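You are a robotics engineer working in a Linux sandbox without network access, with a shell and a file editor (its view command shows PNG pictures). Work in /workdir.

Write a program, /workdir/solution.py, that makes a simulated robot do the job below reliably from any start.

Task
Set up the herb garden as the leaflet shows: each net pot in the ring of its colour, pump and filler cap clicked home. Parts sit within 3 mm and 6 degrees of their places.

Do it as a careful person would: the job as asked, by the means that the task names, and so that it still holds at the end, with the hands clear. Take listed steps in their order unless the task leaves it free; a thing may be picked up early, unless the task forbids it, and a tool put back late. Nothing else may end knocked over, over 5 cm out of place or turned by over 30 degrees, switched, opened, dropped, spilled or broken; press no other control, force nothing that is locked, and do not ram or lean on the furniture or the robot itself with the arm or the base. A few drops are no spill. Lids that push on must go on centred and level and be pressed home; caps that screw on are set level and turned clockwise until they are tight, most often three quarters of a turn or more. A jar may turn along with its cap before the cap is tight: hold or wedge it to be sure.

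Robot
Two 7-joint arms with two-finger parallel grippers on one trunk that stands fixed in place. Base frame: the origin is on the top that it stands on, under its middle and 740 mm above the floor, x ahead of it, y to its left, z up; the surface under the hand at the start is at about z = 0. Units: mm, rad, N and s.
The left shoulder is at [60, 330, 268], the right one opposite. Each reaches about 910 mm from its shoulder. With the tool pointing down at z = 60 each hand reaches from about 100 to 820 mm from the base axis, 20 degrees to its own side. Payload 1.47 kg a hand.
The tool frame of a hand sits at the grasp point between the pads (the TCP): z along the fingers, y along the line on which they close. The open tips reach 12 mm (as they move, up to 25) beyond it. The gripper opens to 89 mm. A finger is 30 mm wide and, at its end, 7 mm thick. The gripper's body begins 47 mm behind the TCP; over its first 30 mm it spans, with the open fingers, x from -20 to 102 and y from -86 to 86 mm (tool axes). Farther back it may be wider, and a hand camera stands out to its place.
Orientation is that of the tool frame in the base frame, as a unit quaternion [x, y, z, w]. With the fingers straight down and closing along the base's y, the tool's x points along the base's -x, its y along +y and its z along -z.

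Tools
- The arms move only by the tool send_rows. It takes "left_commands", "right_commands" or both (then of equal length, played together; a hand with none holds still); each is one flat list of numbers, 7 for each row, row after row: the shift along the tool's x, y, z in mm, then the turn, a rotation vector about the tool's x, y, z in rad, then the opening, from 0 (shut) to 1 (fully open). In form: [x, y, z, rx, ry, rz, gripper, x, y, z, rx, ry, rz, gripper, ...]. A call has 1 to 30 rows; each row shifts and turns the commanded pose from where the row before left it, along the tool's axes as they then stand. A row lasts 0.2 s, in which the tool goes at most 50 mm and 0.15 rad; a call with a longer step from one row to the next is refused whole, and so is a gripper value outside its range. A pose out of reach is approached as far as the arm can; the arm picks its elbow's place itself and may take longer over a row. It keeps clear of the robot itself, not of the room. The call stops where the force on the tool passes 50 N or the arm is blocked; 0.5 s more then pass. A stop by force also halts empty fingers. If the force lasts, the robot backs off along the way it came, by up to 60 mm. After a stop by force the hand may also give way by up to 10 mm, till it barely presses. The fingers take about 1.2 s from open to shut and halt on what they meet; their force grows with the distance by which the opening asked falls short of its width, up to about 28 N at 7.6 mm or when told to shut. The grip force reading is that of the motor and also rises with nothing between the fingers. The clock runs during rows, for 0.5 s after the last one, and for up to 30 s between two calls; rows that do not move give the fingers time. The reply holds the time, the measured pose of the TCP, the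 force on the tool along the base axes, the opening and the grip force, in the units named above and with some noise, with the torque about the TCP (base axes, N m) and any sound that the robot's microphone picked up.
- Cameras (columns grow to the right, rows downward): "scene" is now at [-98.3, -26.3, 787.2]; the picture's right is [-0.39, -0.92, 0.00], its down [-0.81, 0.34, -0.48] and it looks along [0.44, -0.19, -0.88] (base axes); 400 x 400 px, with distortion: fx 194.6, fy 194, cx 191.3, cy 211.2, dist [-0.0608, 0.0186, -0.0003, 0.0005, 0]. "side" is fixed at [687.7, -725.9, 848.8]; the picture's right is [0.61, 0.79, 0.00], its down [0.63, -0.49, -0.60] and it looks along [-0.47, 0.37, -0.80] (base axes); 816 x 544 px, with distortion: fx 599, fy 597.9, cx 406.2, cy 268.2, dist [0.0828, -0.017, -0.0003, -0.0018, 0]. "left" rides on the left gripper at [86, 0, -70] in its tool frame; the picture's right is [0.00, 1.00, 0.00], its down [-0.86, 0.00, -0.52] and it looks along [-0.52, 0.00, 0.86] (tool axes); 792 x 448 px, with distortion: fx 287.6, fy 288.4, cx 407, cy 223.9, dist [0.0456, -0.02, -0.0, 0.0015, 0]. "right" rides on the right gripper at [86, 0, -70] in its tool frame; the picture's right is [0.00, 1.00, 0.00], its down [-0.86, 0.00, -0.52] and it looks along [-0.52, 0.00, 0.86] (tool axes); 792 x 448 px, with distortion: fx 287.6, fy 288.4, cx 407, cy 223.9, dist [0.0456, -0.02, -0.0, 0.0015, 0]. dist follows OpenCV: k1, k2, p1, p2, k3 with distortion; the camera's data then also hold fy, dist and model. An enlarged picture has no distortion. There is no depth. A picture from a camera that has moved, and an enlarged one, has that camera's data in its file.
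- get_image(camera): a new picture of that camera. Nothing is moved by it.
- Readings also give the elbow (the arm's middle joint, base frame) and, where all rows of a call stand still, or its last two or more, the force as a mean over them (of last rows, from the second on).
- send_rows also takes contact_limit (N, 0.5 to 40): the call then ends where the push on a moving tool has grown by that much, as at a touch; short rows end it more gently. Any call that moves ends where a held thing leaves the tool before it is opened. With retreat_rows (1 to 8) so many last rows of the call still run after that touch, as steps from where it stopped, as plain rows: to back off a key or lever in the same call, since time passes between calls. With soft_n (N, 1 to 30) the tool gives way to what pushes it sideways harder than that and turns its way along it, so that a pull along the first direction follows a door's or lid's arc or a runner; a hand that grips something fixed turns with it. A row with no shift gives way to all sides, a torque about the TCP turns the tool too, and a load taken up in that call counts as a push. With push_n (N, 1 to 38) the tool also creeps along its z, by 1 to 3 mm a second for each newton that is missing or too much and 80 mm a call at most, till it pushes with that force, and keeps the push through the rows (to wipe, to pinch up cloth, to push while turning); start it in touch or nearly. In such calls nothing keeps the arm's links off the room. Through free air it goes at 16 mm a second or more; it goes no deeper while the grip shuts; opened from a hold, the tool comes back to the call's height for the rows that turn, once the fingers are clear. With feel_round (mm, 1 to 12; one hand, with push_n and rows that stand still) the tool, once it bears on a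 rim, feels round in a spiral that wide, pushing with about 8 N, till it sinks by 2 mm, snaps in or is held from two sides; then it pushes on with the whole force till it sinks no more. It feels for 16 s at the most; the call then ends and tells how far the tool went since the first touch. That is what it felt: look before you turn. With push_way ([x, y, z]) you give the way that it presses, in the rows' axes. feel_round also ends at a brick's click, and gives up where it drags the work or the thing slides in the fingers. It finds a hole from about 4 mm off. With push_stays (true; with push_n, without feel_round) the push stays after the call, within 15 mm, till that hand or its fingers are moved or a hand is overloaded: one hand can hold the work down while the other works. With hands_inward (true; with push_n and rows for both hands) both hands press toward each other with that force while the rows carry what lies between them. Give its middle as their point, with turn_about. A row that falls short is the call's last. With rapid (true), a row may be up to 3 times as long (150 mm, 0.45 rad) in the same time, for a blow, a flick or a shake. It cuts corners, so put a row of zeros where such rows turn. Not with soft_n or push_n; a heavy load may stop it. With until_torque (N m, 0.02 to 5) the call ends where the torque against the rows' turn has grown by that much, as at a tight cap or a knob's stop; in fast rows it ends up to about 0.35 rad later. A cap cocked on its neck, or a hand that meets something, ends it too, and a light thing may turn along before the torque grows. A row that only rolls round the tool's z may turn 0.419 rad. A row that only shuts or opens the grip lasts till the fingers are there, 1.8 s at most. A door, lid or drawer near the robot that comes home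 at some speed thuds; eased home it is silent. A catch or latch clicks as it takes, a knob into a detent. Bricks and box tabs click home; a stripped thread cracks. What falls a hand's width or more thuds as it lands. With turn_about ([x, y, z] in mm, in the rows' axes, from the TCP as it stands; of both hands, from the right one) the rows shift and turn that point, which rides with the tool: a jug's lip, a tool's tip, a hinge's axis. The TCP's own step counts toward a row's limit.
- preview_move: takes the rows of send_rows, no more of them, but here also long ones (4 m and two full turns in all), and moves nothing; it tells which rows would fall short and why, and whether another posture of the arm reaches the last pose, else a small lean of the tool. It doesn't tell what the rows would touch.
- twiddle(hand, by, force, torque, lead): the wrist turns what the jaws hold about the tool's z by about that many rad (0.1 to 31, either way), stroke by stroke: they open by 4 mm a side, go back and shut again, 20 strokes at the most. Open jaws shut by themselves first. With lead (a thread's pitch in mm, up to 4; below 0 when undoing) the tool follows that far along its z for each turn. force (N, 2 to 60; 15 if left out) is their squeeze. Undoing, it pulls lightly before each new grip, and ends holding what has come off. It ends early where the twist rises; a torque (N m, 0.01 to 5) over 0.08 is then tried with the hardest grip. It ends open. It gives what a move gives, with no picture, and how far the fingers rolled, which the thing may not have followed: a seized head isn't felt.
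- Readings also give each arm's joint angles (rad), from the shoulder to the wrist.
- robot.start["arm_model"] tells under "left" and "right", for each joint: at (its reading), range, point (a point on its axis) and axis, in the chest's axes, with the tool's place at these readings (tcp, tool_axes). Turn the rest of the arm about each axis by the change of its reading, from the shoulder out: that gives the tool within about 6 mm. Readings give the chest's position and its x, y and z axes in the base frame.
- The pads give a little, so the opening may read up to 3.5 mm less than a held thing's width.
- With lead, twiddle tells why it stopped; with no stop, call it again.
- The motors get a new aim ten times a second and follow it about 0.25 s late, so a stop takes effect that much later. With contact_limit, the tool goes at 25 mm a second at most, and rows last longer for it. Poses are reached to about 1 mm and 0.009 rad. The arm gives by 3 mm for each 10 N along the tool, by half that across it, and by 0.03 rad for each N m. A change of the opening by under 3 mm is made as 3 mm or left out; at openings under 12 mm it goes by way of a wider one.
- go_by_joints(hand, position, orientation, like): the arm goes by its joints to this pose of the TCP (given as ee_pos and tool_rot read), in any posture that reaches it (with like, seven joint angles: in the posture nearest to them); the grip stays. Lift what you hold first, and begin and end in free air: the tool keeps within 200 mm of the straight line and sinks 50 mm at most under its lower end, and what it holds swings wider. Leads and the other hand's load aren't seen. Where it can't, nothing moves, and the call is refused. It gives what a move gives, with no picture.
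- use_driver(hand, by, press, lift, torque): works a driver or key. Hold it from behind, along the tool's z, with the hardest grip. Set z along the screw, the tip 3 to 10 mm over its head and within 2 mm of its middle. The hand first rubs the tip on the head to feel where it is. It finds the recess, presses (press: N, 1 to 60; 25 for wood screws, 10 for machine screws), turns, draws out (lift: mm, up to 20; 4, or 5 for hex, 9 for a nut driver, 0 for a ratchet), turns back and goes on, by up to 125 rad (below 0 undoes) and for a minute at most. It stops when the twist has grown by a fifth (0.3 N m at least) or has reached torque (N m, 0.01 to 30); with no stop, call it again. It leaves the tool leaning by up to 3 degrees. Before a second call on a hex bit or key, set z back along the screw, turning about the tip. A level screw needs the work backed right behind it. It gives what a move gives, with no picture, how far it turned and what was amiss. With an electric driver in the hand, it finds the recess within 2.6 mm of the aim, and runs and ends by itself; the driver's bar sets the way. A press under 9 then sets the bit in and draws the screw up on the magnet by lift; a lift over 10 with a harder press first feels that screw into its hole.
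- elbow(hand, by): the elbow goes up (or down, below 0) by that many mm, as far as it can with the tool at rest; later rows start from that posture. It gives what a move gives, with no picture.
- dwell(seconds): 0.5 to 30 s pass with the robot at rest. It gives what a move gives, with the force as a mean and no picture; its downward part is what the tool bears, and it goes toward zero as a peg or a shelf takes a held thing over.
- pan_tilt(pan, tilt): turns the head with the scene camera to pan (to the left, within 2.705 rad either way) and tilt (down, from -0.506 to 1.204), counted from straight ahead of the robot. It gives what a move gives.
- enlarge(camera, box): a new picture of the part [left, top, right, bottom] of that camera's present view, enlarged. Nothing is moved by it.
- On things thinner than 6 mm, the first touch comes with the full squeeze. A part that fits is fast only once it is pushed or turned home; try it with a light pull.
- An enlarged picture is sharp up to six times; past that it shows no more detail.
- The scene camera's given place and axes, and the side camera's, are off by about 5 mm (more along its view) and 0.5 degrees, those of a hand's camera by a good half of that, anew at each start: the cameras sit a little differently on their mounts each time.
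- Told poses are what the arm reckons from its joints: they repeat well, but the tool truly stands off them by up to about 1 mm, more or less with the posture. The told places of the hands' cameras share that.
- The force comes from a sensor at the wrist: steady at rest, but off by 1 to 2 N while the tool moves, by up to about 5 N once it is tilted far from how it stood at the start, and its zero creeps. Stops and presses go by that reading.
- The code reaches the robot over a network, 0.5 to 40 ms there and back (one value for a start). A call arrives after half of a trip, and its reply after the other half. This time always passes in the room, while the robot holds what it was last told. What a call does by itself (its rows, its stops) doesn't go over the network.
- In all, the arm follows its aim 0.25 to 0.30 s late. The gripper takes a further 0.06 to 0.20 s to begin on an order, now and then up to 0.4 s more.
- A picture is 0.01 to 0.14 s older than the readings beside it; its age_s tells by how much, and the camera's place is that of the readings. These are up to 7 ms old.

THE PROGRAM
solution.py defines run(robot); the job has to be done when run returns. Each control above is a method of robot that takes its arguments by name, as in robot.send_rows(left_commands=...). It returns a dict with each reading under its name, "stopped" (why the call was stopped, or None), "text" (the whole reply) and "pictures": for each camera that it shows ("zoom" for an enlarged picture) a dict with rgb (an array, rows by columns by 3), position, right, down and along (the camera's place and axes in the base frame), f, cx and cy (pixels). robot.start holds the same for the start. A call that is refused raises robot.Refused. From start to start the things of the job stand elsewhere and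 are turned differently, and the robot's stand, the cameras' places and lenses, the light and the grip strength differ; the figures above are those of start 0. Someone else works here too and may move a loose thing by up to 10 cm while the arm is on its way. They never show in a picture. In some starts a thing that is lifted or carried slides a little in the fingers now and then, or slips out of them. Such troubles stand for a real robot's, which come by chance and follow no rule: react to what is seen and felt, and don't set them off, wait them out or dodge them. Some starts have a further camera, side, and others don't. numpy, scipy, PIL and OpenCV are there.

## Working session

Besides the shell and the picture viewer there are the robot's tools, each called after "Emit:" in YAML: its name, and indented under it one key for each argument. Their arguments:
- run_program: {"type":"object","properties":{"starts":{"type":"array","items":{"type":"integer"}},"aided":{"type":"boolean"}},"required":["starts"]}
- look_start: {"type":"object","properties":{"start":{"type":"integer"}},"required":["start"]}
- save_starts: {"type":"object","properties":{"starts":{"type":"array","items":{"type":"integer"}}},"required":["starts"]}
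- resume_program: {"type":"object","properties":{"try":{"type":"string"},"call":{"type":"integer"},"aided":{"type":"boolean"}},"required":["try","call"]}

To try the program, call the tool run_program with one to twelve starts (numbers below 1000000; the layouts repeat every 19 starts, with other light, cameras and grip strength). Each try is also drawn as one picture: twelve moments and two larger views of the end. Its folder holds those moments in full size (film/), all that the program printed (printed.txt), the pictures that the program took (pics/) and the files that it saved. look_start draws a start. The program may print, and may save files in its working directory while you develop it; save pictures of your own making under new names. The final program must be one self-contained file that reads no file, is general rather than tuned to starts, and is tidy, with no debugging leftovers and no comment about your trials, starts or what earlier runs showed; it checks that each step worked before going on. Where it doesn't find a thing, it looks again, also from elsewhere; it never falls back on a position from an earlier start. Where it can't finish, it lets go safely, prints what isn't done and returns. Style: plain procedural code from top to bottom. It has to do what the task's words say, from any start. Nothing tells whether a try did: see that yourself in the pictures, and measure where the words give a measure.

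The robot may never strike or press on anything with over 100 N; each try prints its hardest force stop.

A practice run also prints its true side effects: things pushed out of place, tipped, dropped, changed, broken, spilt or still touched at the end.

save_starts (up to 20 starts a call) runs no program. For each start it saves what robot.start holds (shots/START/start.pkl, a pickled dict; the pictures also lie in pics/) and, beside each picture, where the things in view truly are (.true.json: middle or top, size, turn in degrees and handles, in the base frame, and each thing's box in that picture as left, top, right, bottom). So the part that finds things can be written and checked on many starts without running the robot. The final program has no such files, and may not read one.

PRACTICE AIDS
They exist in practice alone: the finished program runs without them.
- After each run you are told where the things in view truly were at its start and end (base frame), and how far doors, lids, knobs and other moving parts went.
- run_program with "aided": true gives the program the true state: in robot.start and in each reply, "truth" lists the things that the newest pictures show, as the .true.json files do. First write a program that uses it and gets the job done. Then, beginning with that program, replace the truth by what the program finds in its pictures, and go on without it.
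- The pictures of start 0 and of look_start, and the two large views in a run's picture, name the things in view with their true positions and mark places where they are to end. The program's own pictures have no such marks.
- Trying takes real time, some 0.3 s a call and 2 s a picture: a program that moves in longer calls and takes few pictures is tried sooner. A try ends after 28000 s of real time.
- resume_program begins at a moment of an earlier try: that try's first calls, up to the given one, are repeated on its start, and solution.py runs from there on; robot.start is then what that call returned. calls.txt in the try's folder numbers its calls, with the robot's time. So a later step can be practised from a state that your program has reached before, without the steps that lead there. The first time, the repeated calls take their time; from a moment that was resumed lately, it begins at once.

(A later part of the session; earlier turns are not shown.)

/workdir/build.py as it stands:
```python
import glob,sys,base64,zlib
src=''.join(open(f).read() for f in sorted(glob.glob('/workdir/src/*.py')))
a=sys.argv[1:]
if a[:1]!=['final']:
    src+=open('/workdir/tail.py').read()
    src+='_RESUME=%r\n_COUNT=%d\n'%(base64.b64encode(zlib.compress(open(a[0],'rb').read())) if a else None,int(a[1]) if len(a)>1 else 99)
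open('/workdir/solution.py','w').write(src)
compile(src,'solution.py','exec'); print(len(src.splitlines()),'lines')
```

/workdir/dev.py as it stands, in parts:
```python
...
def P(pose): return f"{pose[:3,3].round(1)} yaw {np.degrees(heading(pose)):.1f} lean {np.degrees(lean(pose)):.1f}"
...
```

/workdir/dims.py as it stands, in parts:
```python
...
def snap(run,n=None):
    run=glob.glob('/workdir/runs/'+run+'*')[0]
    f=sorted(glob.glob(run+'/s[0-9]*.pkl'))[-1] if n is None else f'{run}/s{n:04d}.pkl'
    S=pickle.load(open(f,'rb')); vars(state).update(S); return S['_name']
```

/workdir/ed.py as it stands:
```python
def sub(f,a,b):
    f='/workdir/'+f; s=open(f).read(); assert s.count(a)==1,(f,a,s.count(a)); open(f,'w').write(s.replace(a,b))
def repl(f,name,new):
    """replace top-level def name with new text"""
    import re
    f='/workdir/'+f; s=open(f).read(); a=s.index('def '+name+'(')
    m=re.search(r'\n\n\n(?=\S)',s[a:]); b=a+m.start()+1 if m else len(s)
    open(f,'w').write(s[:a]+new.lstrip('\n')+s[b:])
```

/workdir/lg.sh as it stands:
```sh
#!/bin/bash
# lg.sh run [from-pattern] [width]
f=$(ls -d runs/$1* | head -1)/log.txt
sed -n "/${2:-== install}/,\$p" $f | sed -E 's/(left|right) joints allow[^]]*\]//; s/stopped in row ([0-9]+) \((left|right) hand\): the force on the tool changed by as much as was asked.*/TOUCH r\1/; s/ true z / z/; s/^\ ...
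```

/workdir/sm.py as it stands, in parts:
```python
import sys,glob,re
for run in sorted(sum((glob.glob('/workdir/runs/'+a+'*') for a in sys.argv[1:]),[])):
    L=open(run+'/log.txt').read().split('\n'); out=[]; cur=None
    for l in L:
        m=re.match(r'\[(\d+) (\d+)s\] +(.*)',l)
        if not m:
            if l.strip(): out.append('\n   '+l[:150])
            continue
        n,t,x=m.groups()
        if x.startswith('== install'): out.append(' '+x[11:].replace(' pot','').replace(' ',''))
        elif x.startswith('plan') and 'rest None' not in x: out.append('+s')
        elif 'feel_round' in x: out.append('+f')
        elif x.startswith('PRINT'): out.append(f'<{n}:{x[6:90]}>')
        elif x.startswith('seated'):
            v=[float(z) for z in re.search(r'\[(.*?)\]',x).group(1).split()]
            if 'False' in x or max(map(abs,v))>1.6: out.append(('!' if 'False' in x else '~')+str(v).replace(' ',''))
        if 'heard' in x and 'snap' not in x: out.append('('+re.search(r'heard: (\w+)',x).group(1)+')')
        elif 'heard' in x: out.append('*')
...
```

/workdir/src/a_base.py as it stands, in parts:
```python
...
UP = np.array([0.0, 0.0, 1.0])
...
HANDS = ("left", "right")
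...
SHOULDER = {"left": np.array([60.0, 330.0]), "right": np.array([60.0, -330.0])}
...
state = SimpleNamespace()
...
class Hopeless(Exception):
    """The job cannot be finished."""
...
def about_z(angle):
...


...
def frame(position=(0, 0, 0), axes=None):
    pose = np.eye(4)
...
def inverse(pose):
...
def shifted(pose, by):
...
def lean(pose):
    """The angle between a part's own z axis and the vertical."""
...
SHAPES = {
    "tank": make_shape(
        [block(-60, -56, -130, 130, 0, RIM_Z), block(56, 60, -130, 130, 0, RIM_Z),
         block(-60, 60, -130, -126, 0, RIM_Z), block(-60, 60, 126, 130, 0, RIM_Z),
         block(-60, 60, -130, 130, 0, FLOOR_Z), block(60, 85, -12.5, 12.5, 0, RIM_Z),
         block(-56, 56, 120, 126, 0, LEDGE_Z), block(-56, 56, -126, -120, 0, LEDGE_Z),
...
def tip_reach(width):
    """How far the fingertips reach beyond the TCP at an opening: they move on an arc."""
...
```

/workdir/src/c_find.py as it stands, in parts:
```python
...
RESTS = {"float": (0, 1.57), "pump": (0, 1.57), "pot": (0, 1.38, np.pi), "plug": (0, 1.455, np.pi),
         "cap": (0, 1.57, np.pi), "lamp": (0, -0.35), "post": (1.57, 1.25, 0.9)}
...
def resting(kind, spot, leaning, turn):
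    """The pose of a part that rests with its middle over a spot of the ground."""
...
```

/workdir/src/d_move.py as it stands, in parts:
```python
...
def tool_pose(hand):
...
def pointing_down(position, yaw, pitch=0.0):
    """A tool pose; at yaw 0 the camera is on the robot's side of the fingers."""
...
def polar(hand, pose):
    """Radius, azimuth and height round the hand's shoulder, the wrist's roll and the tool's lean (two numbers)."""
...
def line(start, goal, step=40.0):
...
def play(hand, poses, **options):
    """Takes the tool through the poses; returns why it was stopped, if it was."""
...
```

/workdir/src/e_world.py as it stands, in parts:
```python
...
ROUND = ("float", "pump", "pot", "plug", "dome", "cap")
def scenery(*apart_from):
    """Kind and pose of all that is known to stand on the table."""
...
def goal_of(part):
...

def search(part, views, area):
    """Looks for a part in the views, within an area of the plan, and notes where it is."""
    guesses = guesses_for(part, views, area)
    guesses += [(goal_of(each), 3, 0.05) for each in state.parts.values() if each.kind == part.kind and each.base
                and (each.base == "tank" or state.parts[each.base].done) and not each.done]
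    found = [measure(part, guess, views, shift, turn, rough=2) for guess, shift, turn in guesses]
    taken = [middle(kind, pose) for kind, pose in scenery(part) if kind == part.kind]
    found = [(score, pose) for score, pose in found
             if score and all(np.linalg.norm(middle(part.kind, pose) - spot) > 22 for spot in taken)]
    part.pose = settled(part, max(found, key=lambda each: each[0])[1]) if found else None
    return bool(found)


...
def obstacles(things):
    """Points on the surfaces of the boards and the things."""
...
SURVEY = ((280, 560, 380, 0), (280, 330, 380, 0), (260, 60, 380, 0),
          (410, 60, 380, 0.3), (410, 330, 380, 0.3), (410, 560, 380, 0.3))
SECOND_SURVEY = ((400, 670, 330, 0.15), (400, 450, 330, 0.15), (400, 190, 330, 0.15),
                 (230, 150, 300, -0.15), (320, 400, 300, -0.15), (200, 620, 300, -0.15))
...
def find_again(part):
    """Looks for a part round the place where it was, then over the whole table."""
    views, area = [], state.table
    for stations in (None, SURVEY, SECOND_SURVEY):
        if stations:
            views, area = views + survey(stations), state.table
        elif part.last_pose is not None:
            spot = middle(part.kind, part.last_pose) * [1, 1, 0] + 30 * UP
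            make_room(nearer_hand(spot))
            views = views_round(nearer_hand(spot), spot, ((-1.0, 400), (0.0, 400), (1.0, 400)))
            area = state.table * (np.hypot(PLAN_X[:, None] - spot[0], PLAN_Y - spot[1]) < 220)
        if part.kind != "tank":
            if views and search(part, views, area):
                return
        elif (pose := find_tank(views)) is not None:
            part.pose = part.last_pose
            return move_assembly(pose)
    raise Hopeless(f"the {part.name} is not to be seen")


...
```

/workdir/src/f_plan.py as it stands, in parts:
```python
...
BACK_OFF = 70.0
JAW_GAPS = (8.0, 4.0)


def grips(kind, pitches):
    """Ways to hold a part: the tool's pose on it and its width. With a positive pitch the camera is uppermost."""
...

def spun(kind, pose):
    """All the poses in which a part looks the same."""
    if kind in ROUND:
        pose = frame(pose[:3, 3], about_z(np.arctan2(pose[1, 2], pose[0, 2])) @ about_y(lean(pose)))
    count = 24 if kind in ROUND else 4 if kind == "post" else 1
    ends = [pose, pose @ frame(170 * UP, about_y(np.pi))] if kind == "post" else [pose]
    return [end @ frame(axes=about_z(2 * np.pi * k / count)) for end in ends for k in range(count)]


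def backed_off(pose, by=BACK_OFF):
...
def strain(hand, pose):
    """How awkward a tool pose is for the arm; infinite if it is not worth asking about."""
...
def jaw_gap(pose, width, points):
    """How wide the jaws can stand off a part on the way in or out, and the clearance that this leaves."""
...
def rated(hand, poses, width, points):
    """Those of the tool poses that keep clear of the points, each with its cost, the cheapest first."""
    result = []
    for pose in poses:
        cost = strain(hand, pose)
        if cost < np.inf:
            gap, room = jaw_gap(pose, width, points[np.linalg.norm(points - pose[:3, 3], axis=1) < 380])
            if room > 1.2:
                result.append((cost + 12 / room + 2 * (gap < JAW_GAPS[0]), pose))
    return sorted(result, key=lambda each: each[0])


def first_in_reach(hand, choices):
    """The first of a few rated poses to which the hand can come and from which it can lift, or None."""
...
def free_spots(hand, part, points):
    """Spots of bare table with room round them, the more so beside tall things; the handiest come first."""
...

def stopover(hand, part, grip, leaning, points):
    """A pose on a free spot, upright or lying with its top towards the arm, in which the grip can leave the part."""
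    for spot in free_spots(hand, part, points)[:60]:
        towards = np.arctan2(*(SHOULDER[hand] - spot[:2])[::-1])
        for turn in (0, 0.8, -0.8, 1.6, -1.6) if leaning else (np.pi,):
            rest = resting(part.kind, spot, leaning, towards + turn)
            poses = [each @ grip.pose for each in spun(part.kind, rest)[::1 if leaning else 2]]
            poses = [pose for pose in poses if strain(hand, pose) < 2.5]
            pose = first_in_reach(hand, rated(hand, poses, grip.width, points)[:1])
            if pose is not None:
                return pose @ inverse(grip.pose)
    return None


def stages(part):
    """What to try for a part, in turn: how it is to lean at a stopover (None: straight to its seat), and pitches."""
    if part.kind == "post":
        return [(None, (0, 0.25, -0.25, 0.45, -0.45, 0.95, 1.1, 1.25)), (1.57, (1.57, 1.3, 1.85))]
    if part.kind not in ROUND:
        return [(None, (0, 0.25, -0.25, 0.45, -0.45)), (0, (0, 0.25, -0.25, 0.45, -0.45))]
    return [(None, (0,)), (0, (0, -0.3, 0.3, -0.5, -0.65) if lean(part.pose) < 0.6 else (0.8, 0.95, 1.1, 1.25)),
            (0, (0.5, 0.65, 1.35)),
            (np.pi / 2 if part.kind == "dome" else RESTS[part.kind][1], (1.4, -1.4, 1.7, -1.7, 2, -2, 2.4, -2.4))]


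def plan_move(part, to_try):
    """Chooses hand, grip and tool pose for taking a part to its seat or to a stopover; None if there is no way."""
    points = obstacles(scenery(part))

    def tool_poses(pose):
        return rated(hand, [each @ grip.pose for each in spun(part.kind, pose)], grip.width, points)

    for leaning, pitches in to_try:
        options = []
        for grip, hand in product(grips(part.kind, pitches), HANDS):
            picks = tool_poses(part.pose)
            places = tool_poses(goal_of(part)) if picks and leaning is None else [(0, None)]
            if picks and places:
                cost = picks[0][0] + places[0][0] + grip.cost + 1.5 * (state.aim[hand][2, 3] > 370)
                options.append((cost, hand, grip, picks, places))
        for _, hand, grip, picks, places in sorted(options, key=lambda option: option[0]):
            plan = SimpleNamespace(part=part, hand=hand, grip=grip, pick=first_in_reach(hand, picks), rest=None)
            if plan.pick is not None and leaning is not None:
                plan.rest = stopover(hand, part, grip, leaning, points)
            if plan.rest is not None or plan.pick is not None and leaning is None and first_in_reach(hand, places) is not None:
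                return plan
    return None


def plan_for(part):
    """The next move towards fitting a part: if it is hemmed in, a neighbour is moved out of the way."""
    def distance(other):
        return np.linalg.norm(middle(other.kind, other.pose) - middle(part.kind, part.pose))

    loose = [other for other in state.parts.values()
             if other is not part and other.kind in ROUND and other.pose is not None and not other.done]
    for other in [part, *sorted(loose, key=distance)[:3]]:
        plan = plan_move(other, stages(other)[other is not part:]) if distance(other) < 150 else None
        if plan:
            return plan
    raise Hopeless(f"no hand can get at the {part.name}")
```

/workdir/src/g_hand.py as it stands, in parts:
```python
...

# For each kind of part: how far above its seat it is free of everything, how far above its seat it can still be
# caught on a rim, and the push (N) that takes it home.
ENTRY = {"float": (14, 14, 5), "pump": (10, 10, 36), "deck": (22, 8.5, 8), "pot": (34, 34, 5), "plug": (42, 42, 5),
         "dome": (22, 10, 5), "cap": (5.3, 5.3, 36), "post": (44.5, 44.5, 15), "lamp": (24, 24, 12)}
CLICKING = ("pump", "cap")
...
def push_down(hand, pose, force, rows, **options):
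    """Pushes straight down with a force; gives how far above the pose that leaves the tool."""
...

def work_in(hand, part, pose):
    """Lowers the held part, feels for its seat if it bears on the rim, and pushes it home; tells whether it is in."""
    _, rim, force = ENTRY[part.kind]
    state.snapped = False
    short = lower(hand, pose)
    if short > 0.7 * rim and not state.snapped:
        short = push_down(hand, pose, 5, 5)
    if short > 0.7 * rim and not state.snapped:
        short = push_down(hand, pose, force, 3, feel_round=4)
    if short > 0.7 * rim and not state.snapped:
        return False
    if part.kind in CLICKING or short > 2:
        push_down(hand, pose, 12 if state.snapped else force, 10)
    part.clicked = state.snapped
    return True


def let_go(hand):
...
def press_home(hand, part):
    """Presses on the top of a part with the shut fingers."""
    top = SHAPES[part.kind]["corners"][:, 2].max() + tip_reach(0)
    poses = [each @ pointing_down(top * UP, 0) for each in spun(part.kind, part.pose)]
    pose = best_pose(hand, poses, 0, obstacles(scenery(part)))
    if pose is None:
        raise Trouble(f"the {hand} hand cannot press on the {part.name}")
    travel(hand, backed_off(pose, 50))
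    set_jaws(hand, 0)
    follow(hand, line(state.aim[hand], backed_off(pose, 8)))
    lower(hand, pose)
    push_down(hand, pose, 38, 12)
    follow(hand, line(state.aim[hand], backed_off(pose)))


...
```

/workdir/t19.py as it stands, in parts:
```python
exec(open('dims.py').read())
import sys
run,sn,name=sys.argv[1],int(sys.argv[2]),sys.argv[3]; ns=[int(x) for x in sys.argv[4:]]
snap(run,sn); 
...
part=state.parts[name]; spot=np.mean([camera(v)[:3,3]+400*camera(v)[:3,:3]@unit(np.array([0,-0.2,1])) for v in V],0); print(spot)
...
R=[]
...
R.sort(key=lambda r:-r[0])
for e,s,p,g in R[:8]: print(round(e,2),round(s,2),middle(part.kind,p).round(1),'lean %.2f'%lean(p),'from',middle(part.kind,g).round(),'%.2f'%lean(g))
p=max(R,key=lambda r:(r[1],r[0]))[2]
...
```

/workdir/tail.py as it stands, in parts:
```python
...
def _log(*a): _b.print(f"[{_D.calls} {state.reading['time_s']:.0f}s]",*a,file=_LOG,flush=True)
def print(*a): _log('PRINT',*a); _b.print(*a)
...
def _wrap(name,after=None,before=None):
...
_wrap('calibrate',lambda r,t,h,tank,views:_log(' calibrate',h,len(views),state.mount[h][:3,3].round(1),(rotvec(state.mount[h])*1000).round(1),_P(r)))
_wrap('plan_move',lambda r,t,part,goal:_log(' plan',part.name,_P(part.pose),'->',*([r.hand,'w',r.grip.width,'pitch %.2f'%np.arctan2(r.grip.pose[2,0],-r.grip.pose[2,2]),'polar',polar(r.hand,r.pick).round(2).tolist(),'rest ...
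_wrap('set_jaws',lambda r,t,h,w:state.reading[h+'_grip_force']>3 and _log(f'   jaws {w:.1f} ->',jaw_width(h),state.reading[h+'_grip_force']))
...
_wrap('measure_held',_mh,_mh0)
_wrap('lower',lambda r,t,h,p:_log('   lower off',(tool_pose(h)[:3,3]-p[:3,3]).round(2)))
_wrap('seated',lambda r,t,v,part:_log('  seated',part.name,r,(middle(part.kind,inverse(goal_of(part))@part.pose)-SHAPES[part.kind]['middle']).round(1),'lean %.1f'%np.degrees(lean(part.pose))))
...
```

View /workdir/pics/a.png

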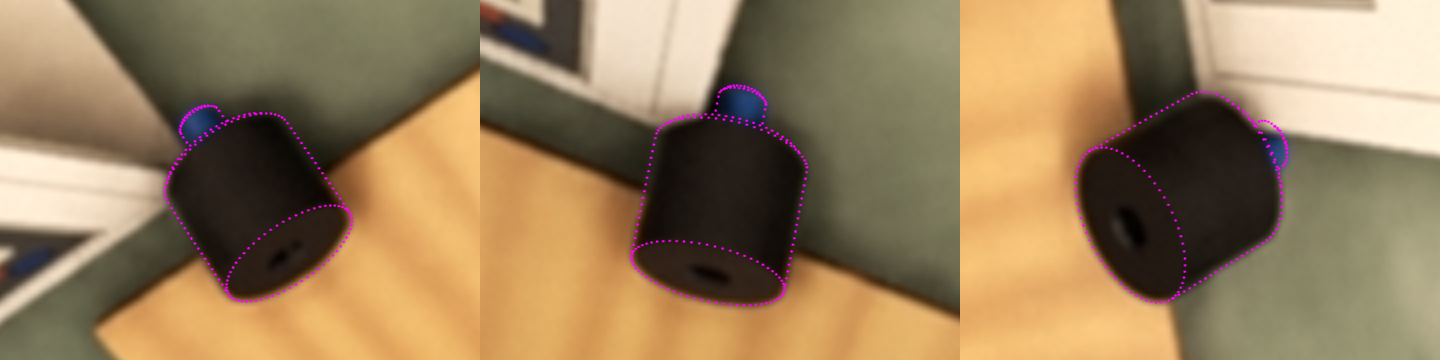

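```bash
cd /workdir && cat > e1.py <<'E'
from ed import sub,repl
sub('src/e_world.py','def search(part, views, area):','def search(part, views, area, least=0):')
sub('src/e_world.py','             if score and all(np.linalg.norm(middle','             if score > least and all(np.linalg.norm(middle')
sub('src/e_world.py','''    for stations in (None, SURVEY, SECOND_SURVEY):
        if stations:
            views, area''','''    for stations, least in ((None, 1.5), (SURVEY, 1.5), (SECOND_SURVEY, 0)):
        if stations:
            views, area''')
sub('src/e_world.py','if views and search(part, views, area):','if views and search(part, views, area, least):')
sub('src/f_plan.py','''def spun(kind, pose):''','''def end_grips(kind):
    """Ways to hold a round part by its two ends."""
    length = np.ptp(SHAPES[kind]["corners"][:, 2])
    across = backed_off(pointing_down((-5, 0, length / 2), 0, np.pi / 2), tip_reach(length))
    return [SimpleNamespace(width=length, cost=0, pose=across @ frame(axes=about_z(roll)))
            for roll in (np.pi / 2, -np.pi / 2)]


def spun(kind, pose):''')
repl('src/f_plan.py','stopover','''
def ways_to(hand, kind, pose, grip, points):
    """The rated tool poses in which a grip meets a part at a pose."""
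    return rated(hand, [each @ grip.pose for each in spun(kind, pose)], grip.width, points)


def stopover(hand, part, grip, leaning, points):
    """A pose on a free spot in which the grip can leave the part; if lying, so that it can be stood up from there."""
    for spot in free_spots(hand, part, points)[:60]:
        towards = np.arctan2(*(SHOULDER[hand] - spot[:2])[::-1])
        for turn in (0, 0.8, -0.8, 1.6, -1.6) if leaning else (np.pi,):
            rest = resting(part.kind, spot, leaning, towards + turn)
            poses = [each @ grip.pose for each in spun(part.kind, rest)[::1 if leaning else 2]]
            choices = rated(hand, [pose for pose in poses if strain(hand, pose) < 2.5], grip.width, points)[:1]
            if choices and leaning:
                next_ways = [way for each in grips(part.kind, (1.1,)) for way in ways_to(hand, part.kind, rest, each, points)]
                choices = choices if any(cost < 8 for cost, _ in next_ways) else []
            pose = first_in_reach(hand, choices)
            if pose is not None:
                return pose @ inverse(grip.pose)
    return None
''')
repl('src/f_plan.py','stages','''
def stages(part):
    """What to try for a part, in turn: how it is to lean at a stopover (None: straight to its seat), and grips."""
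    kind, slight = part.kind, (0, 0.25, -0.25, 0.45, -0.45)
    if kind == "post":
        return [(None, grips(kind, slight + (0.95, 1.1, 1.25))), (1.57, grips(kind, (1.57, 1.3, 1.85)))]
    if kind not in ROUND:
        return [(None, grips(kind, slight)), (0, grips(kind, slight))]
    lying = np.pi / 2 if kind == "dome" else RESTS[kind][1]
    return [(None, grips(kind, (0,))),
            (0, grips(kind, (0, -0.3, 0.3, -0.5, -0.65) if lean(part.pose) < 0.6 else (0.8, 0.95, 1.1, 1.25))),
            (0, grips(kind, (0.5, 0.65, 1.35))),
            (lying, grips(kind, (1.4, -1.4, 1.7, -1.7, 2, -2, 2.4, -2.4))), (lying, end_grips(kind))]
''')
repl('src/f_plan.py','plan_move','''
def plan_move(part, to_try):
    """Chooses hand, grip and tool pose for taking a part to its seat or to a stopover; None if there is no way."""
    points = obstacles(scenery(part))
    for leaning, some_grips in to_try:
        options = []
        for grip, hand in product(some_grips, HANDS):
            picks = ways_to(hand, part.kind, part.pose, grip, points)
            places = ways_to(hand, part.kind, goal_of(part), grip, points) if picks and leaning is None else [(0, None)]
            if picks and places:
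                cost = picks[0][0] + places[0][0] + grip.cost + 1.5 * (state.aim[hand][2, 3] > 370)
                options.append((cost, hand, grip, picks, places))
        for _, hand, grip, picks, places in sorted(options, key=lambda option: option[0]):
            pick = first_in_reach(hand, picks)
            if pick is None:
                continue
            onward = first_in_reach(hand, places) if leaning is None else stopover(hand, part, grip, leaning, points)
            if onward is not None:
                rest = None if leaning is None else onward
                return SimpleNamespace(part=part, hand=hand, grip=grip, pick=pick, rest=rest)
    return None
''')
repl('src/g_hand.py','lower','''
def lower(hand, pose, force=4, step=40.0):
    """Lowers the tool until it bears on something with a force; gives how far above the pose that is."""
    play(hand, line(state.aim[hand], shifted(pose, -(0.4 * force + 3) * UP), step), contact_limit=force)
    return tool_pose(hand)[2, 3] - pose[2, 3]
''')
repl('src/g_hand.py','work_in','''
def work_in(hand, part, pose):
    """Lowers the held part, feels for its seat if it bears on the rim, and presses it home; tells whether it is in."""
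    _, rim, force = ENTRY[part.kind]
    state.snapped = False
    short = lower(hand, pose)
    if short > rim and not state.snapped:
        short = push_down(hand, pose, 5, 5)
    if short > rim and not state.snapped:
        short = push_down(hand, pose, min(force, 8), 3, feel_round=4)
    if short > rim and not state.snapped:
        return False
    if part.kind in CLICKING or short > 2:
        lower(hand, pose, 12 if state.snapped else force, max(1.5, short / 15))
    part.clicked = state.snapped
    return True
''')
sub('src/g_hand.py','''    push_down(hand, pose, 38, 12)
''','''    lower(hand, pose, 40, 1.5)
''')
sub('src/g_hand.py','''# For each kind of part: how far above its seat it is free of everything, how far above its seat it can still be
# caught on a rim, and the push (N) that takes it home.
ENTRY = {"float": (14, 14, 5), "pump": (10, 10, 36), "deck": (22, 8.5, 8), "pot": (34, 34, 5), "plug": (42, 42, 5),
         "dome": (22, 10, 5), "cap": (5.3, 5.3, 36), "post": (44.5, 44.5, 15), "lamp": (24, 24, 12)}''',
'''# For each kind of part: how far above its seat it is free of everything, how near to its seat it is surely past the
# rim, and the push (N) that takes it home.
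ENTRY = {"float": (14, 10, 5), "pump": (10, 7, 36), "deck": (22, 6, 8), "pot": (34, 24, 5), "plug": (42, 29, 5),
         "dome": (22, 7, 5), "cap": (5.3, 3.7, 36), "post": (44.5, 31, 15), "lamp": (24, 17, 12)}''')
sub('tail.py',"_wrap('lower',lambda r,t,h,p:_log('   lower off',(tool_pose(h)[:3,3]-p[:3,3]).round(2)))","_wrap('lower',lambda r,t,h,p,*a:_log('   lower',*a,'off',(tool_pose(h)[:3,3]-p[:3,3]).round(2),'F',state.reading[h+'_force'],'' if state.reading['stopped'] else 'NOSTOP'))")
E
python e1.py; python build.py; cat > t18.py <<'E'
exec(open('dims.py').read())
def in_reach(*a,**k): return True
def make_room(h): pass
def chain(part):
  for k in range(4):
    t=time.time()
    try: p=plan_for(part)
    except Hopeless as e: print(e); break
    print('  ',p.part.name,p.hand,polar(p.hand,p.pick).round(2),'pitch',np.arctan2(p.grip.pose[2,0],-p.grip.pose[2,2]).round(2),p.grip.width,p.rest is not None and P(p.rest),round(time.time()-t,1))
    if p.rest is None: break
    p.part.pose=p.rest
import sys
for r in ('018_start0','018_start7','018_start1','018_start3','018_start4'):
    n=[int(f[-8:-4]) for f in sorted(glob.glob(f'runs/{r}/s[0-9]*.pkl'))][1]
    name=snap(r,n); print(r,name); chain(state.parts[name])
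snap('018_start1',113); part=state.parts['pump']
exec(open('t19.py').read().split('import sys')[1].replace('sys.argv[1],int(sys.argv[2]),sys.argv[3]','"018_start1",113,"pump"').replace('sys.argv[4:]','(33,34,35)').split('for e,s,p,g')[0])
part.pose=R[0][2]; chain(part)
tank=state.parts['tank'].pose
for sp,l,a in (((39.5,0,8),1.57,1.57),((39.5,0,8),0,0),((0,30,8),1.57,0.3),((30,-100,8),1.57,0),((-32,-22,8),1.57,0)):
    part.pose=tank@resting('pump',np.array(sp),l,a); print(sp,l,a); chain(part)
E
python t18.py
```

```text
1707 lines
018_start0 pump
   pump right [421.03  -0.3   47.97   0.79   0.08  -0.08] pitch 1.7 32 [ 446.9 -260.2   16. ] yaw 99.0 lean 90.0 2.8
   pump right [393.66   0.1   35.51  -1.51   0.62   0.04] pitch 0.95 32 [ 480. -220.    0.] yaw -90.0 lean 0.0 2.1
   pump right [434.17   0.26  35.95   0.01  -0.     0.  ] pitch 0.0 32 False 1.5
018_start7 pump
   pump right [395.27  -0.17  47.78  -0.2   -0.04  -0.18] pitch -1.4 32 [ 446.9 -260.2   16. ] yaw -81.0 lean 90.0 1.6
   pump right [393.66   0.1   35.51  -1.51   0.62   0.04] pitch 0.95 32 [ 480. -250.    0.] yaw -90.0 lean 0.0 2.1
   pump right [427.55   0.19  35.95   0.07   0.     0.  ] pitch 0.0 32 False 0.7
018_start1 pump
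   pump right [464.36   0.56  45.33  -1.63   0.48  -0.03] pitch 1.1 32 [ 540. -220.    0.] yaw -60.0 lean 0.0 1.5
   pump right [492.44   0.23  35.95   0.03   0.     0.  ] pitch 0.0 32 False 0.7
018_start3 pump
   pump right [453.09   0.53  41.17  -1.88   0.74  -0.23] pitch 0.8 32 [ 540. -220.   -0.] yaw 120.0 lean 0.0 2.3
   pump right [492.44   0.23  35.95  -0.1    0.     0.  ] pitch 0.0 32 False 0.6
018_start4 pump
   pump right [376.36  -0.05  45.34  -2.44   0.31  -0.36] pitch 1.1 32 [ 570. -490.    0.] yaw -120.0 lean 0.0 2.1
   pump right [534.51  -0.3   35.95   0.11   0.     0.  ] pitch 0.0 32 False 0.6
[ 505.33536847 -146.58470623   35.2997717 ]
1.9413704872131348
3.0273025035858154
   pump right [499.84   0.49  46.96  -0.12  -0.21  -0.09] pitch 2.4 32 [ 543.9 -239.6   16. ] yaw -78.8 lean 90.0 1.4
   pump right [487.22   0.24  36.64   1.46  -0.49  -0.22] pitch 1.1 32 [ 540. -220.    0.] yaw -60.0 lean 0.0 1.4
   pump right [492.44   0.23  35.95   0.03   0.     0.  ] pitch 0.0 32 False 0.7
(39.5, 0, 8) 1.57 1.57
   pump right [531.95   1.01  40.84  -1.01  -0.22  -0.14] pitch 0.79 40.0 [450.8  40.   16. ] yaw 87.7 lean 90.0 3.0
   pump right [518.59   0.72  37.37  -2.33   0.34  -0.32] pitch 1.1 32 [ 540. -220.    0.] yaw -60.0 lean 0.0 3.3
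   pump right [492.44   0.23  35.95   0.03   0.     0.  ] pitch 0.0 32 False 0.7
(39.5, 0, 8) 0 0
   pump right [528.01   1.03  38.22   2.02  -0.58  -0.28] pitch -0.65 32 [450.  20.  -0.] yaw 90.0 lean 0.0 2.4
   pump right [524.02   0.73  35.95   0.05   0.     0.  ] pitch 0.0 32 False 1.8
(0, 30, 8) 1.57 0.3
   pump left [308.32  -0.61  44.53   0.92  -0.37   0.29] pitch 1.1 32 [480. 200.   0.] yaw -90.0 lean 0.0 3.2
   pump left [439.66  -0.3   35.95   0.04   0.     0.  ] pitch 0.0 32 False 1.5
(30, -100, 8) 1.57 0
   dome 2 right [363.07   0.78  44.02   0.2    0.     0.  ] pitch 0.0 50 [450.  20.   0.] yaw -150.0 lean 0.0 6.6
   plug 2 right [420.34   0.65  76.65  -0.01   0.     0.  ] pitch 0.0 28.4 [ 540. -220.    0.] yaw 180.0 lean 0.0 8.4
   dome 2 right [524.02   0.73  36.02   0.05   0.     0.  ] pitch 0.0 50 [450.  20.   0.] yaw -150.0 lean 0.0 5.3
   dome 2 right [524.02   0.73  36.02   0.05   0.     0.  ] pitch 0.0 50 [450.  20.   0.] yaw -150.0 lean 0.0 5.2
(-32, -22, 8) 1.57 0
   pump right [485.7    1.11  45.96  -1.13   0.04   0.31] pitch 1.4 32 [ 406.6 -388.9   16. ] yaw 33.9 lean 90.0 5.3
   pump right [331.92  -0.23  37.37  -2.32   0.34  -0.32] pitch 1.1 32 [ 390. -400.    0.] yaw -120.0 lean 0.0 0.9
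   pump right [337.34  -0.21  35.95   0.02   0.     0.  ] pitch 0.0 32 False 0.6
```

```bash
cd /workdir && cat > e1.py <<'E'
from ed import sub,repl
sub('src/f_plan.py','''def plan_move(part, to_try):
    """Chooses hand, grip and tool pose for taking a part to its seat or to a stopover; None if there is no way."""
    points = obstacles(scenery(part))
''','''def plan_move(part, to_try, ignoring=()):
    """Chooses hand, grip and tool pose for taking a part to its seat or to a stopover; None if there is no way."""
    points = obstacles(scenery(part, *ignoring))
''')
repl('src/f_plan.py','plan_for','''
def plan_for(part):
    """The next move towards fitting a part: if it is hemmed in, that of a neighbour out of the way."""
    plan = plan_move(part, stages(part))
    if plan:
        return plan
    loose = [other for other in state.parts.values()
             if other is not part and other.kind in ROUND and other.pose is not None and not other.done]
    wish = plan_move(part, stages(part), ignoring=loose)
    for other in loose if wish else ():
        if jaw_gap(wish.pick, wish.grip.width, obstacles([(other.kind, other.pose)]))[1] <= LEAST_ROOM:
            plan = plan_move(other, stages(other)[1:])
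            if plan:
                return plan
    raise Hopeless(f"no hand can get at the {part.name}")
''')
sub('src/f_plan.py','JAW_GAPS = (8.0, 4.0)\n','JAW_GAPS = (8.0, 4.0)\nLEAST_ROOM = 1.2\n')
sub('src/f_plan.py','if room > 1.2:','if room > LEAST_ROOM:')
sub('tail.py',"lambda r,t,part,goal:_log(' plan'","lambda r,t,part,goal,**k:_log(' plan'")
E
python e1.py; python build.py
```

```text
1710 lines
```

Emit:
run_program:
  starts: [0,1,2,3,4,7]
  aided: true

```text
start 0: the program ran to its end; ended at 251 s after 234 calls; force stops 0; side effects: none; picture: runs/019_start0/film.png
truly, at the start (base frame, mm): red level float middle [463.0, -563.0, 43.0], turned -177.0 degrees; planting deck middle [234.0, 115.0, 32.0], turned -91.0 degrees; green net pot middle [240.0, -528.0, 30.0], turned -90.0 degrees; seed plug middle [395.0, -376.0, 35.0], turned -90.0 degrees; clear dome middle [320.0, -376.0, 26.0], turned -90.0 degrees; purple net pot middle [203.0, -300.0, 22.0], turned -4.0 degrees; seed plug middle [395.0, -452.0, 35.0], turned -90.0 degrees; clear dome middle [320.0, -452.0, 26.0], turned -90.0 degrees; yellow net pot middle [84.0, -568.0, 22.0], turned -175.0 degrees; seed plug middle [395.0, -528.0, 35.0], turned -90.0 degrees; clear dome middle [320.0, -528.0, 26.0], turned -90.0 degrees; orange net pot middle [151.0, -450.0, 22.0], turned 162.0 degrees; seed plug middle [427.0, -616.0, 35.0], turned 32.0 degrees; clear dome middle [320.0, -604.0, 26.0], turned -90.0 degrees; lamp post middle [427.0, 11.0, 93.0], turned -91.0 degrees; grow lamp middle [372.0, 112.0, 28.0], turned -91.0 degrees
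truly, at the end (base frame, mm): red level float middle [276.0, -80.0, 43.0], turned -149.0 degrees; planting deck middle [234.0, 115.0, 32.0], turned -91.0 degrees; green net pot middle [240.0, -528.0, 30.0], turned -90.0 degrees; seed plug middle [395.0, -376.0, 35.0], turned -90.0 degrees; clear dome middle [320.0, -376.0, 26.0], turned -90.0 degrees; purple net pot middle [203.0, -300.0, 22.0], turned -4.0 degrees; seed plug middle [395.0, -452.0, 35.0], turned -90.0 degrees; clear dome middle [320.0, -452.0, 26.0], turned -90.0 degrees; yellow net pot middle [84.0, -568.0, 22.0], turned -175.0 degrees; seed plug middle [395.0, -528.0, 35.0], turned -90.0 degrees; clear dome middle [320.0, -528.0, 26.0], turned -90.0 degrees; orange net pot middle [151.0, -450.0, 22.0], turned 162.0 degrees; seed plug middle [427.0, -616.0, 35.0], turned 32.0 degrees; clear dome middle [320.0, -604.0, 26.0], turned -90.0 degrees; lamp post middle [427.0, 11.0, 93.0], turned -91.0 degrees; grow lamp middle [372.0, 112.0, 28.0], turned -91.0 degrees
the pump is not to be seen
Not done: deck, post, yellow pot, orange pot, green pot, purple pot, plug 1, plug 2, plug 3, plug 4, cap, pump, lamp, dome 1, dome 2, dome 3, dome 4

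start 1: the program ran to its end; ended at 964 s after 785 calls; force stops 0; side effects: none; picture: runs/019_start1/film.png
truly, at the start (base frame, mm): red level float middle [442.0, -137.0, 43.0], turned 35.0 degrees; planting deck middle [236.0, 464.0, 32.0], turned -99.0 degrees; green net pot middle [258.0, -246.0, 30.0], turned 89.0 degrees; seed plug middle [395.0, -76.0, 35.0], turned -90.0 degrees; clear dome middle [320.0, -76.0, 26.0], turned -90.0 degrees; purple net pot middle [244.0, -94.0, 30.0], turned 11.0 degrees; seed plug middle [395.0, -152.0, 35.0], turned -90.0 degrees; clear dome middle [320.0, -152.0, 26.0], turned -90.0 degrees; yellow net pot middle [240.0, -304.0, 30.0], turned -90.0 degrees; seed plug middle [460.0, -278.0, 35.0], turned 149.0 degrees; clear dome middle [320.0, -228.0, 26.0], turned -90.0 degrees; orange net pot middle [181.0, 3.0, 22.0], turned 146.0 degrees; seed plug middle [473.0, -381.0, 13.0], turned 179.0 degrees; clear dome middle [350.0, -305.0, 26.0], turned -5.0 degrees; lamp post middle [413.0, 337.0, 93.0], turned -99.0 degrees; grow lamp middle [440.0, 483.0, 19.0], turned 17.0 degrees
truly, at the end (base frame, mm): red level float middle [273.0, 221.0, 43.0], turned 11.0 degrees; planting deck middle [306.0, 121.0, 68.0], turned -90.0 degrees; green net pot middle [323.0, 205.0, 49.0], turned -170.0 degrees; seed plug middle [323.0, 149.0, 57.0], turned -4.0 degrees; clear dome middle [322.0, 206.0, 79.0], turned -64.0 degrees; purple net pot middle [323.0, 150.0, 49.0], turned -105.0 degrees; seed plug middle [323.0, 93.0, 57.0], turned -80.0 degrees; clear dome middle [323.0, 150.0, 79.0], turned -61.0 degrees; yellow net pot middle [323.0, 94.0, 49.0], turned -60.0 degrees; seed plug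 middle [323.0, 37.0, 57.0], turned -175.0 degrees; clear dome middle [322.0, 94.0, 79.0], turned -28.0 degrees; orange net pot middle [323.0, 38.0, 49.0], turned -162.0 degrees; seed plug middle [322.0, 204.0, 57.0], turned 38.0 degrees; clear dome middle [324.0, 39.0, 79.0], turned 53.0 degrees; lamp post middle [480.0, 311.0, 62.0], turned -104.0 degrees; grow lamp middle [440.0, 483.0, 19.0], turned 17.0 degrees
the fingers did not close on the orange pot
the orange pot is not where it was
the orange pot is not where it was
the post does not go in
the post is not where it was
no hand can get at the post
Not done: post, lamp

start 2: the program ran to its end; ended at 946 s after 831 calls; force stops 0; side effects: none; picture: runs/019_start2/film.png
truly, at the start (base frame, mm): red level float middle [418.0, -135.0, 43.0], turned 0.0 degrees; planting deck middle [234.0, 410.0, 32.0], turned -84.0 degrees; green net pot middle [169.0, -262.0, 22.0], turned 121.0 degrees; seed plug middle [395.0, -76.0, 35.0], turned -90.0 degrees; clear dome middle [320.0, -76.0, 26.0], turned -90.0 degrees; purple net pot middle [230.0, -58.0, 30.0], turned 76.0 degrees; seed plug middle [422.0, -191.0, 35.0], turned -72.0 degrees; clear dome middle [320.0, -152.0, 26.0], turned -90.0 degrees; yellow net pot middle [240.0, -304.0, 30.0], turned -90.0 degrees; seed plug middle [420.0, -242.0, 35.0], turned -87.0 degrees; clear dome middle [320.0, -228.0, 26.0], turned -90.0 degrees; orange net pot middle [149.0, -105.0, 22.0], turned -132.0 degrees; seed plug middle [366.0, -308.0, 35.0], turned -92.0 degrees; clear dome middle [484.0, -339.0, 23.0], turned -127.0 degrees; lamp post middle [438.0, 330.0, 93.0], turned -84.0 degrees; grow lamp middle [426.0, 436.0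, 19.0], turned -22.0 degrees
truly, at the end (base frame, mm): red level float middle [274.0, 219.0, 43.0], turned 76.0 degrees; planting deck middle [305.0, 121.0, 68.0], turned -90.0 degrees; seed plug middle [323.0, 37.0, 57.0], turned -25.0 degrees; clear dome middle [324.0, 95.0, 79.0], turned -40.0 degrees; purple net pot middle [324.0, 148.0, 49.0], turned 150.0 degrees; seed plug middle [324.0, 93.0, 57.0], turned -33.0 degrees; clear dome middle [323.0, 204.0, 79.0], turned -52.0 degrees; yellow net pot middle [324.0, 94.0, 49.0], turned -28.0 degrees; seed plug middle [323.0, 148.0, 57.0], turned -129.0 degrees; clear dome middle [324.0, 148.0, 79.0], turned -42.0 degrees; orange net pot middle [322.0, 37.0, 49.0], turned -107.0 degrees; seed plug middle [324.0, 204.0, 57.0], turned -3.0 degrees; clear dome middle [450.0, 229.0, 18.0], turned 142.0 degrees; lamp post middle [378.0, 120.0, 105.0], turned -90.0 degrees; grow lamp middle [426.0, 436.0, 19.0], turned -22.0 degrees; water pump middle [274.0, 70.0, 28.0], turned -48.0 degrees
the left hand has no free way
the fingers met something on the way to the yellow pot
the fingers met something on the way to the yellow pot
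the fingers met something on the way to the yellow pot
the dome 4 is not to be seen between the fingers
the dome 4 could not be fitted
Not done: lamp, dome 4

start 3: the program ran to its end; ended at 165 s after 117 calls; force stops 0; side effects: none; picture: runs/019_start3/film.png
truly, at the start (base frame, mm): red level float middle [385.0, -71.0, 43.0], turned -100.0 degrees; planting deck middle [201.0, 459.0, 32.0], turned -82.0 degrees; green net pot middle [190.0, -178.0, 30.0], turned -90.0 degrees; seed plug middle [353.0, 3.0, 35.0], turned 53.0 degrees; clear dome middle [246.0, -20.0, 26.0], turned -157.0 degrees; purple net pot middle [159.0, 112.0, 22.0], turned 3.0 degrees; seed plug middle [322.0, -128.0, 35.0], turned -90.0 degrees; clear dome middle [270.0, -102.0, 26.0], turned -90.0 degrees; yellow net pot middle [23.0, -235.0, 22.0], turned -37.0 degrees; seed plug middle [345.0, -178.0, 35.0], turned -90.0 degrees; clear dome middle [270.0, -178.0, 26.0], turned -90.0 degrees; orange net pot middle [75.0, -76.0, 22.0], turned 100.0 degrees; seed plug middle [257.0, -276.0, 35.0], turned 45.0 degrees; clear dome middle [423.0, -261.0, 26.0], turned 174.0 degrees; lamp post middle [407.0, 386.0, 93.0], turned -82.0 degrees; grow lamp middle [380.0, 553.0, 19.0], turned 38.0 degrees
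truly, at the end (base frame, mm): red level float middle [225.0, 270.0, 43.0], turned -142.0 degrees; planting deck middle [201.0, 459.0, 32.0], turned -82.0 degrees; green net pot middle [190.0, -178.0, 30.0], turned -90.0 degrees; seed plug middle [353.0, 3.0, 35.0], turned 53.0 degrees; clear dome middle [246.0, -20.0, 26.0], turned -157.0 degrees; purple net pot middle [159.0, 112.0, 22.0], turned 3.0 degrees; seed plug middle [322.0, -128.0, 35.0], turned -90.0 degrees; clear dome middle [270.0, -102.0, 26.0], turned -90.0 degrees; yellow net pot middle [23.0, -235.0, 22.0], turned -37.0 degrees; seed plug middle [345.0, -178.0, 35.0], turned -90.0 degrees; clear dome middle [270.0, -178.0, 26.0], turned -90.0 degrees; orange net pot middle [75.0, -76.0, 22.0], turned 100.0 degrees; seed plug middle [257.0, -276.0, 35.0], turned 45.0 degrees; clear dome middle [423.0, -261.0, 26.0], turned 174.0 degrees; lamp post middle [407.0, 386.0, 93.0], turned -82.0 degrees; grow lamp middle [380.0, 553.0, 19.0], turned 38.0 degrees
no hand can get at the pump
Not done: deck, post, yellow pot, orange pot, green pot, purple pot, plug 1, plug 2, plug 3, plug 4, cap, pump, lamp, dome 1, dome 2, dome 3, dome 4

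start 4: the program ran to its end; ended at 186 s after 155 calls; force stops 0; side effects: none; picture: runs/019_start4/film.png
truly, at the start (base frame, mm): red level float middle [428.0, -474.0, 43.0], turned -75.0 degrees; planting deck middle [247.0, 254.0, 32.0], turned -101.0 degrees; green net pot middle [238.0, -447.0, 30.0], turned -113.0 degrees; seed plug middle [418.0, -211.0, 13.0], turned 180.0 degrees; clear dome middle [314.0, -250.0, 26.0], turned -177.0 degrees; purple net pot middle [240.0, -276.0, 30.0], turned -90.0 degrees; seed plug middle [478.0, -284.0, 35.0], turned -81.0 degrees; clear dome middle [320.0, -352.0, 26.0], turned -90.0 degrees; yellow net pot middle [136.0, -491.0, 22.0], turned 170.0 degrees; seed plug middle [397.0, -399.0, 35.0], turned 124.0 degrees; clear dome middle [327.0, -422.0, 26.0], turned 8.0 degrees; orange net pot middle [166.0, -207.0, 22.0], turned -133.0 degrees; seed plug middle [429.0, -526.0, 35.0], turned -146.0 degrees; clear dome middle [322.0, -520.0, 26.0], turned 56.0 degrees; lamp post middle [419.0, 118.0, 93.0], turned -101.0 degrees; grow lamp middle [383.0, 227.0, 28.0], turned -101.0 degrees
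truly, at the end (base frame, mm): red level float middle [276.0, 20.0, 43.0], turned -72.0 degrees; planting deck middle [247.0, 254.0, 32.0], turned -101.0 degrees; green net pot middle [238.0, -447.0, 30.0], turned -113.0 degrees; seed plug middle [418.0, -211.0, 13.0], turned 180.0 degrees; clear dome middle [314.0, -250.0, 26.0], turned -177.0 degrees; purple net pot middle [240.0, -276.0, 30.0], turned -90.0 degrees; seed plug middle [478.0, -284.0, 35.0], turned -81.0 degrees; clear dome middle [320.0, -352.0, 26.0], turned -90.0 degrees; yellow net pot middle [136.0, -491.0, 22.0], turned 170.0 degrees; seed plug middle [397.0, -399.0, 35.0], turned 124.0 degrees; clear dome middle [327.0, -422.0, 26.0], turned 8.0 degrees; orange net pot middle [166.0, -207.0, 22.0], turned -133.0 degrees; seed plug middle [429.0, -526.0, 35.0], turned -146.0 degrees; clear dome middle [322.0, -520.0, 26.0], turned 56.0 degrees; lamp post middle [419.0, 118.0, 93.0], turned -101.0 degrees; grow lamp middle [383.0, 227.0, 28.0], turned -101.0 degrees
no hand can get at the pump
Not done: deck, post, yellow pot, orange pot, green pot, purple pot, plug 1, plug 2, plug 3, plug 4, cap, pump, lamp, dome 1, dome 2, dome 3, dome 4

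start 7: the program ran to its end; ended at 257 s after 235 calls; force stops 0; side effects: none; picture: runs/019_start7/film.png
truly, at the start (base frame, mm): red level float middle [465.0, -452.0, 43.0], turned -90.0 degrees; planting deck middle [275.0, 125.0, 32.0], turned -90.0 degrees; green net pot middle [240.0, -528.0, 30.0], turned -90.0 degrees; seed plug middle [395.0, -376.0, 35.0], turned -90.0 degrees; clear dome middle [311.0, -357.0, 26.0], turned 134.0 degrees; purple net pot middle [167.0, -367.0, 17.0], turned -105.0 degrees; seed plug middle [382.0, -423.0, 35.0], turned -66.0 degrees; clear dome middle [320.0, -452.0, 26.0], turned -90.0 degrees; yellow net pot middle [79.0, -572.0, 22.0], turned -164.0 degrees; seed plug middle [426.0, -511.0, 35.0], turned -115.0 degrees; clear dome middle [320.0, -528.0, 26.0], turned -90.0 degrees; orange net pot middle [45.0, -434.0, 22.0], turned -30.0 degrees; seed plug middle [432.0, -587.0, 35.0], turned -70.0 degrees; clear dome middle [320.0, -604.0, 26.0], turned -90.0 degrees; lamp post middle [470.0, 25.0, 93.0], turned -90.0 degrees; grow lamp middle [413.0, 125.0, 28.0], turned -90.0 degrees
truly, at the end (base frame, mm): red level float middle [275.0, -79.0, 43.0], turned -70.0 degrees; planting deck middle [275.0, 125.0, 32.0], turned -90.0 degrees; green net pot middle [240.0, -528.0, 30.0], turned -90.0 degrees; seed plug middle [395.0, -376.0, 35.0], turned -90.0 degrees; clear dome middle [311.0, -357.0, 26.0], turned 134.0 degrees; purple net pot middle [167.0, -367.0, 17.0], turned -105.0 degrees; seed plug middle [382.0, -423.0, 35.0], turned -66.0 degrees; clear dome middle [320.0, -452.0, 26.0], turned -90.0 degrees; yellow net pot middle [79.0, -572.0, 22.0], turned -164.0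 degrees; seed plug middle [426.0, -511.0, 35.0], turned -115.0 degrees; clear dome middle [320.0, -528.0, 26.0], turned -90.0 degrees; orange net pot middle [45.0, -434.0, 22.0], turned -30.0 degrees; seed plug middle [432.0, -587.0, 35.0], turned -70.0 degrees; clear dome middle [320.0, -604.0, 26.0], turned -90.0 degrees; lamp post middle [470.0, 25.0, 93.0], turned -90.0 degrees; grow lamp middle [413.0, 125.0, 28.0], turned -90.0 degrees
no hand can get at the pump
Not done: deck, post, yellow pot, orange pot, green pot, purple pot, plug 1, plug 2, plug 3, plug 4, cap, pump, lamp, dome 1, dome 2, dome 3, dome 4
```

```bash
cd /workdir; python sm.py 019 | cut -c1-900; for s in 0 3 4 7; do echo "-- $s"; grep -E "search (pump|cap)" runs/019_start$s/log.txt | cut -c1-120; ./lg.sh 019_start$s "== install pump" 180 | head -8; done
```

```text
019_start0 251s:  float pump<232:the pump is not to be seen><234:Not done: deck, post, yellow pot, orange pot, green pot, purple pot, plug 1, plug 2,>
019_start1 964s:  float pump+s* float? deck+f![0.7,-3.5,-3.5]![-0.2,1.9,4.8] green purple yellow orange<290:the fingers did not close on the orange pot><295:the orange pot is not where it was>+s<390:the orange pot is not where it was> plug1+s plug2~[0.1,-1.7,0.2] plug3 plug4~[-2.0,-1.0,0.2] dome1 dome2 dome3 dome4 cap* post+f+f+f<760:the post does not go in><774:the post is not where it was>+s+s<783:no hand can get at the post><785:Not done: post, lamp>
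019_start2 946s:  float pump* float? deck![-0.4,-2.5,5.0] green+s<234:the left hand has no free way>+s purple yellow<322:the fingers met something on the way to the yellow pot><330:the fingers met something on the way to the yellow pot><338:the fingers met something on the way to the yellow pot> orange plug1+s![-1.3,-2.9,0.5]~[-0.4,-2.5,0.5] plug2 plug3~[-0.4,-2.6,0.4] plug4~[-0.1,-1.9,0.3] dome1![1.0,-1.7,0.0] dome2 dome3 dome4 cap* post dome1? dome2? dome3? dome4?![-0.2,1.4,0.2]+f![-1.5,-4.3,1.2]+f+f<707:the dome 4 is not to be seen between the fingers>+s+s+s+s+s+s+s<829:the dome 4 could not be fitted><831:Not done: lamp, dome 4>
019_start3 165s:  float pump+s+s<114:no hand can get at the pump><117:Not done: deck, post, yellow pot, orange pot, green pot, purple pot, plug 1, plug 2,>
019_start4 186s:  float pump+s+s<152:no hand can get at the pump><155:Not done: deck, post, yellow pot, orange pot, green pot, purple pot, plug 1, plug 2,>
019_start7 257s:  float pump+s+s<233:no hand can get at the pump><235:Not done: deck, post, yellow pot, orange pot, green pot, purple pot, plug 1, plug 2,>
-- 0
[93 101s]  search cap [468.9, -516.6, 8.0] yaw 0.0 lean 0.0 0.4s
[93 101s]  search pump None 1.0s
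[131 156s]  search pump None 1.6s
[192 215s]  search pump None 1.2s
[232 247s]  search pump None 1.7s
152 == install pump
192 search pump None 1.2s
232 search pump None 1.7s
232 PRINT the pump is not to be seen
234 PRINT Not done: deck, post, yellow pot, orange pot, green pot, purple pot, plug 1, plug 2, plug 3, plug 4, cap, pump, lamp, dome 1, dome 2, dome 3, dome 4
-- 3
[93 102s]  search cap [446.6, -186.2, 8.0] yaw 0.0 lean 0.0 0.6s
[93 102s]  search pump [176.8, 458.8, 25.3] yaw -6.3 lean 90.4 0.9s
114 == install pump
114 plan pump [176.8, 458.8, 25.3] yaw -6.3 lean 90.4 -> NONE 1.2s
114 plan pump [176.8, 458.8, 25.3] yaw -6.3 lean 90.4 -> NONE 1.0s
114 PRINT no hand can get at the pump
117 PRINT Not done: deck, post, yellow pot, orange pot, green pot, purple pot, plug 1, plug 2, plug 3, plug 4, cap, pump, lamp, dome 1, dome 2, dome 3, dome 4
-- 4
[92 97s]  search cap [474.8, -430.9, 8.0] yaw 0.0 lean 0.0 0.6s
[92 97s]  search pump None 1.0s
[131 151s]  search pump [196.3, 194.7, 22.5] yaw -99.6 lean 96.6 1.7s
152 == install pump
152 plan pump [196.3, 194.7, 22.5] yaw -99.6 lean 96.6 -> NONE 1.4s
152 plan pump [196.3, 194.7, 22.5] yaw -99.6 lean 96.6 -> NONE 1.3s
152 PRINT no hand can get at the pump
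155 PRINT Not done: deck, post, yellow pot, orange pot, green pot, purple pot, plug 1, plug 2, plug 3, plug 4, cap, pump, lamp, dome 1, dome 2, dome 3, dome 4
-- 7
[93 100s]  search cap None 0.6s
[93 100s]  search pump None 0.8s
[131 153s]  search cap None 1.0s
[131 153s]  search pump None 1.9s
[193 220s]  search pump None 1.0s
[233 251s]  search pump [247.7, 117.1, 19.1] yaw 65.7 lean 96.0 2.1s
152 == install pump
193 search pump None 1.0s
233 search pump [247.7, 117.1, 19.1] yaw 65.7 lean 96.0 2.1s
233 plan pump [247.7, 117.1, 19.1] yaw 65.7 lean 96.0 -> NONE 1.4s
233 plan pump [247.7, 117.1, 19.1] yaw 65.7 lean 96.0 -> NONE 1.3s
233 PRINT no hand can get at the pump
235 PRINT Not done: deck, post, yellow pot, orange pot, green pot, purple pot, plug 1, plug 2, plug 3, plug 4, cap, pump, lamp, dome 1, dome 2, dome 3, dome 4
```

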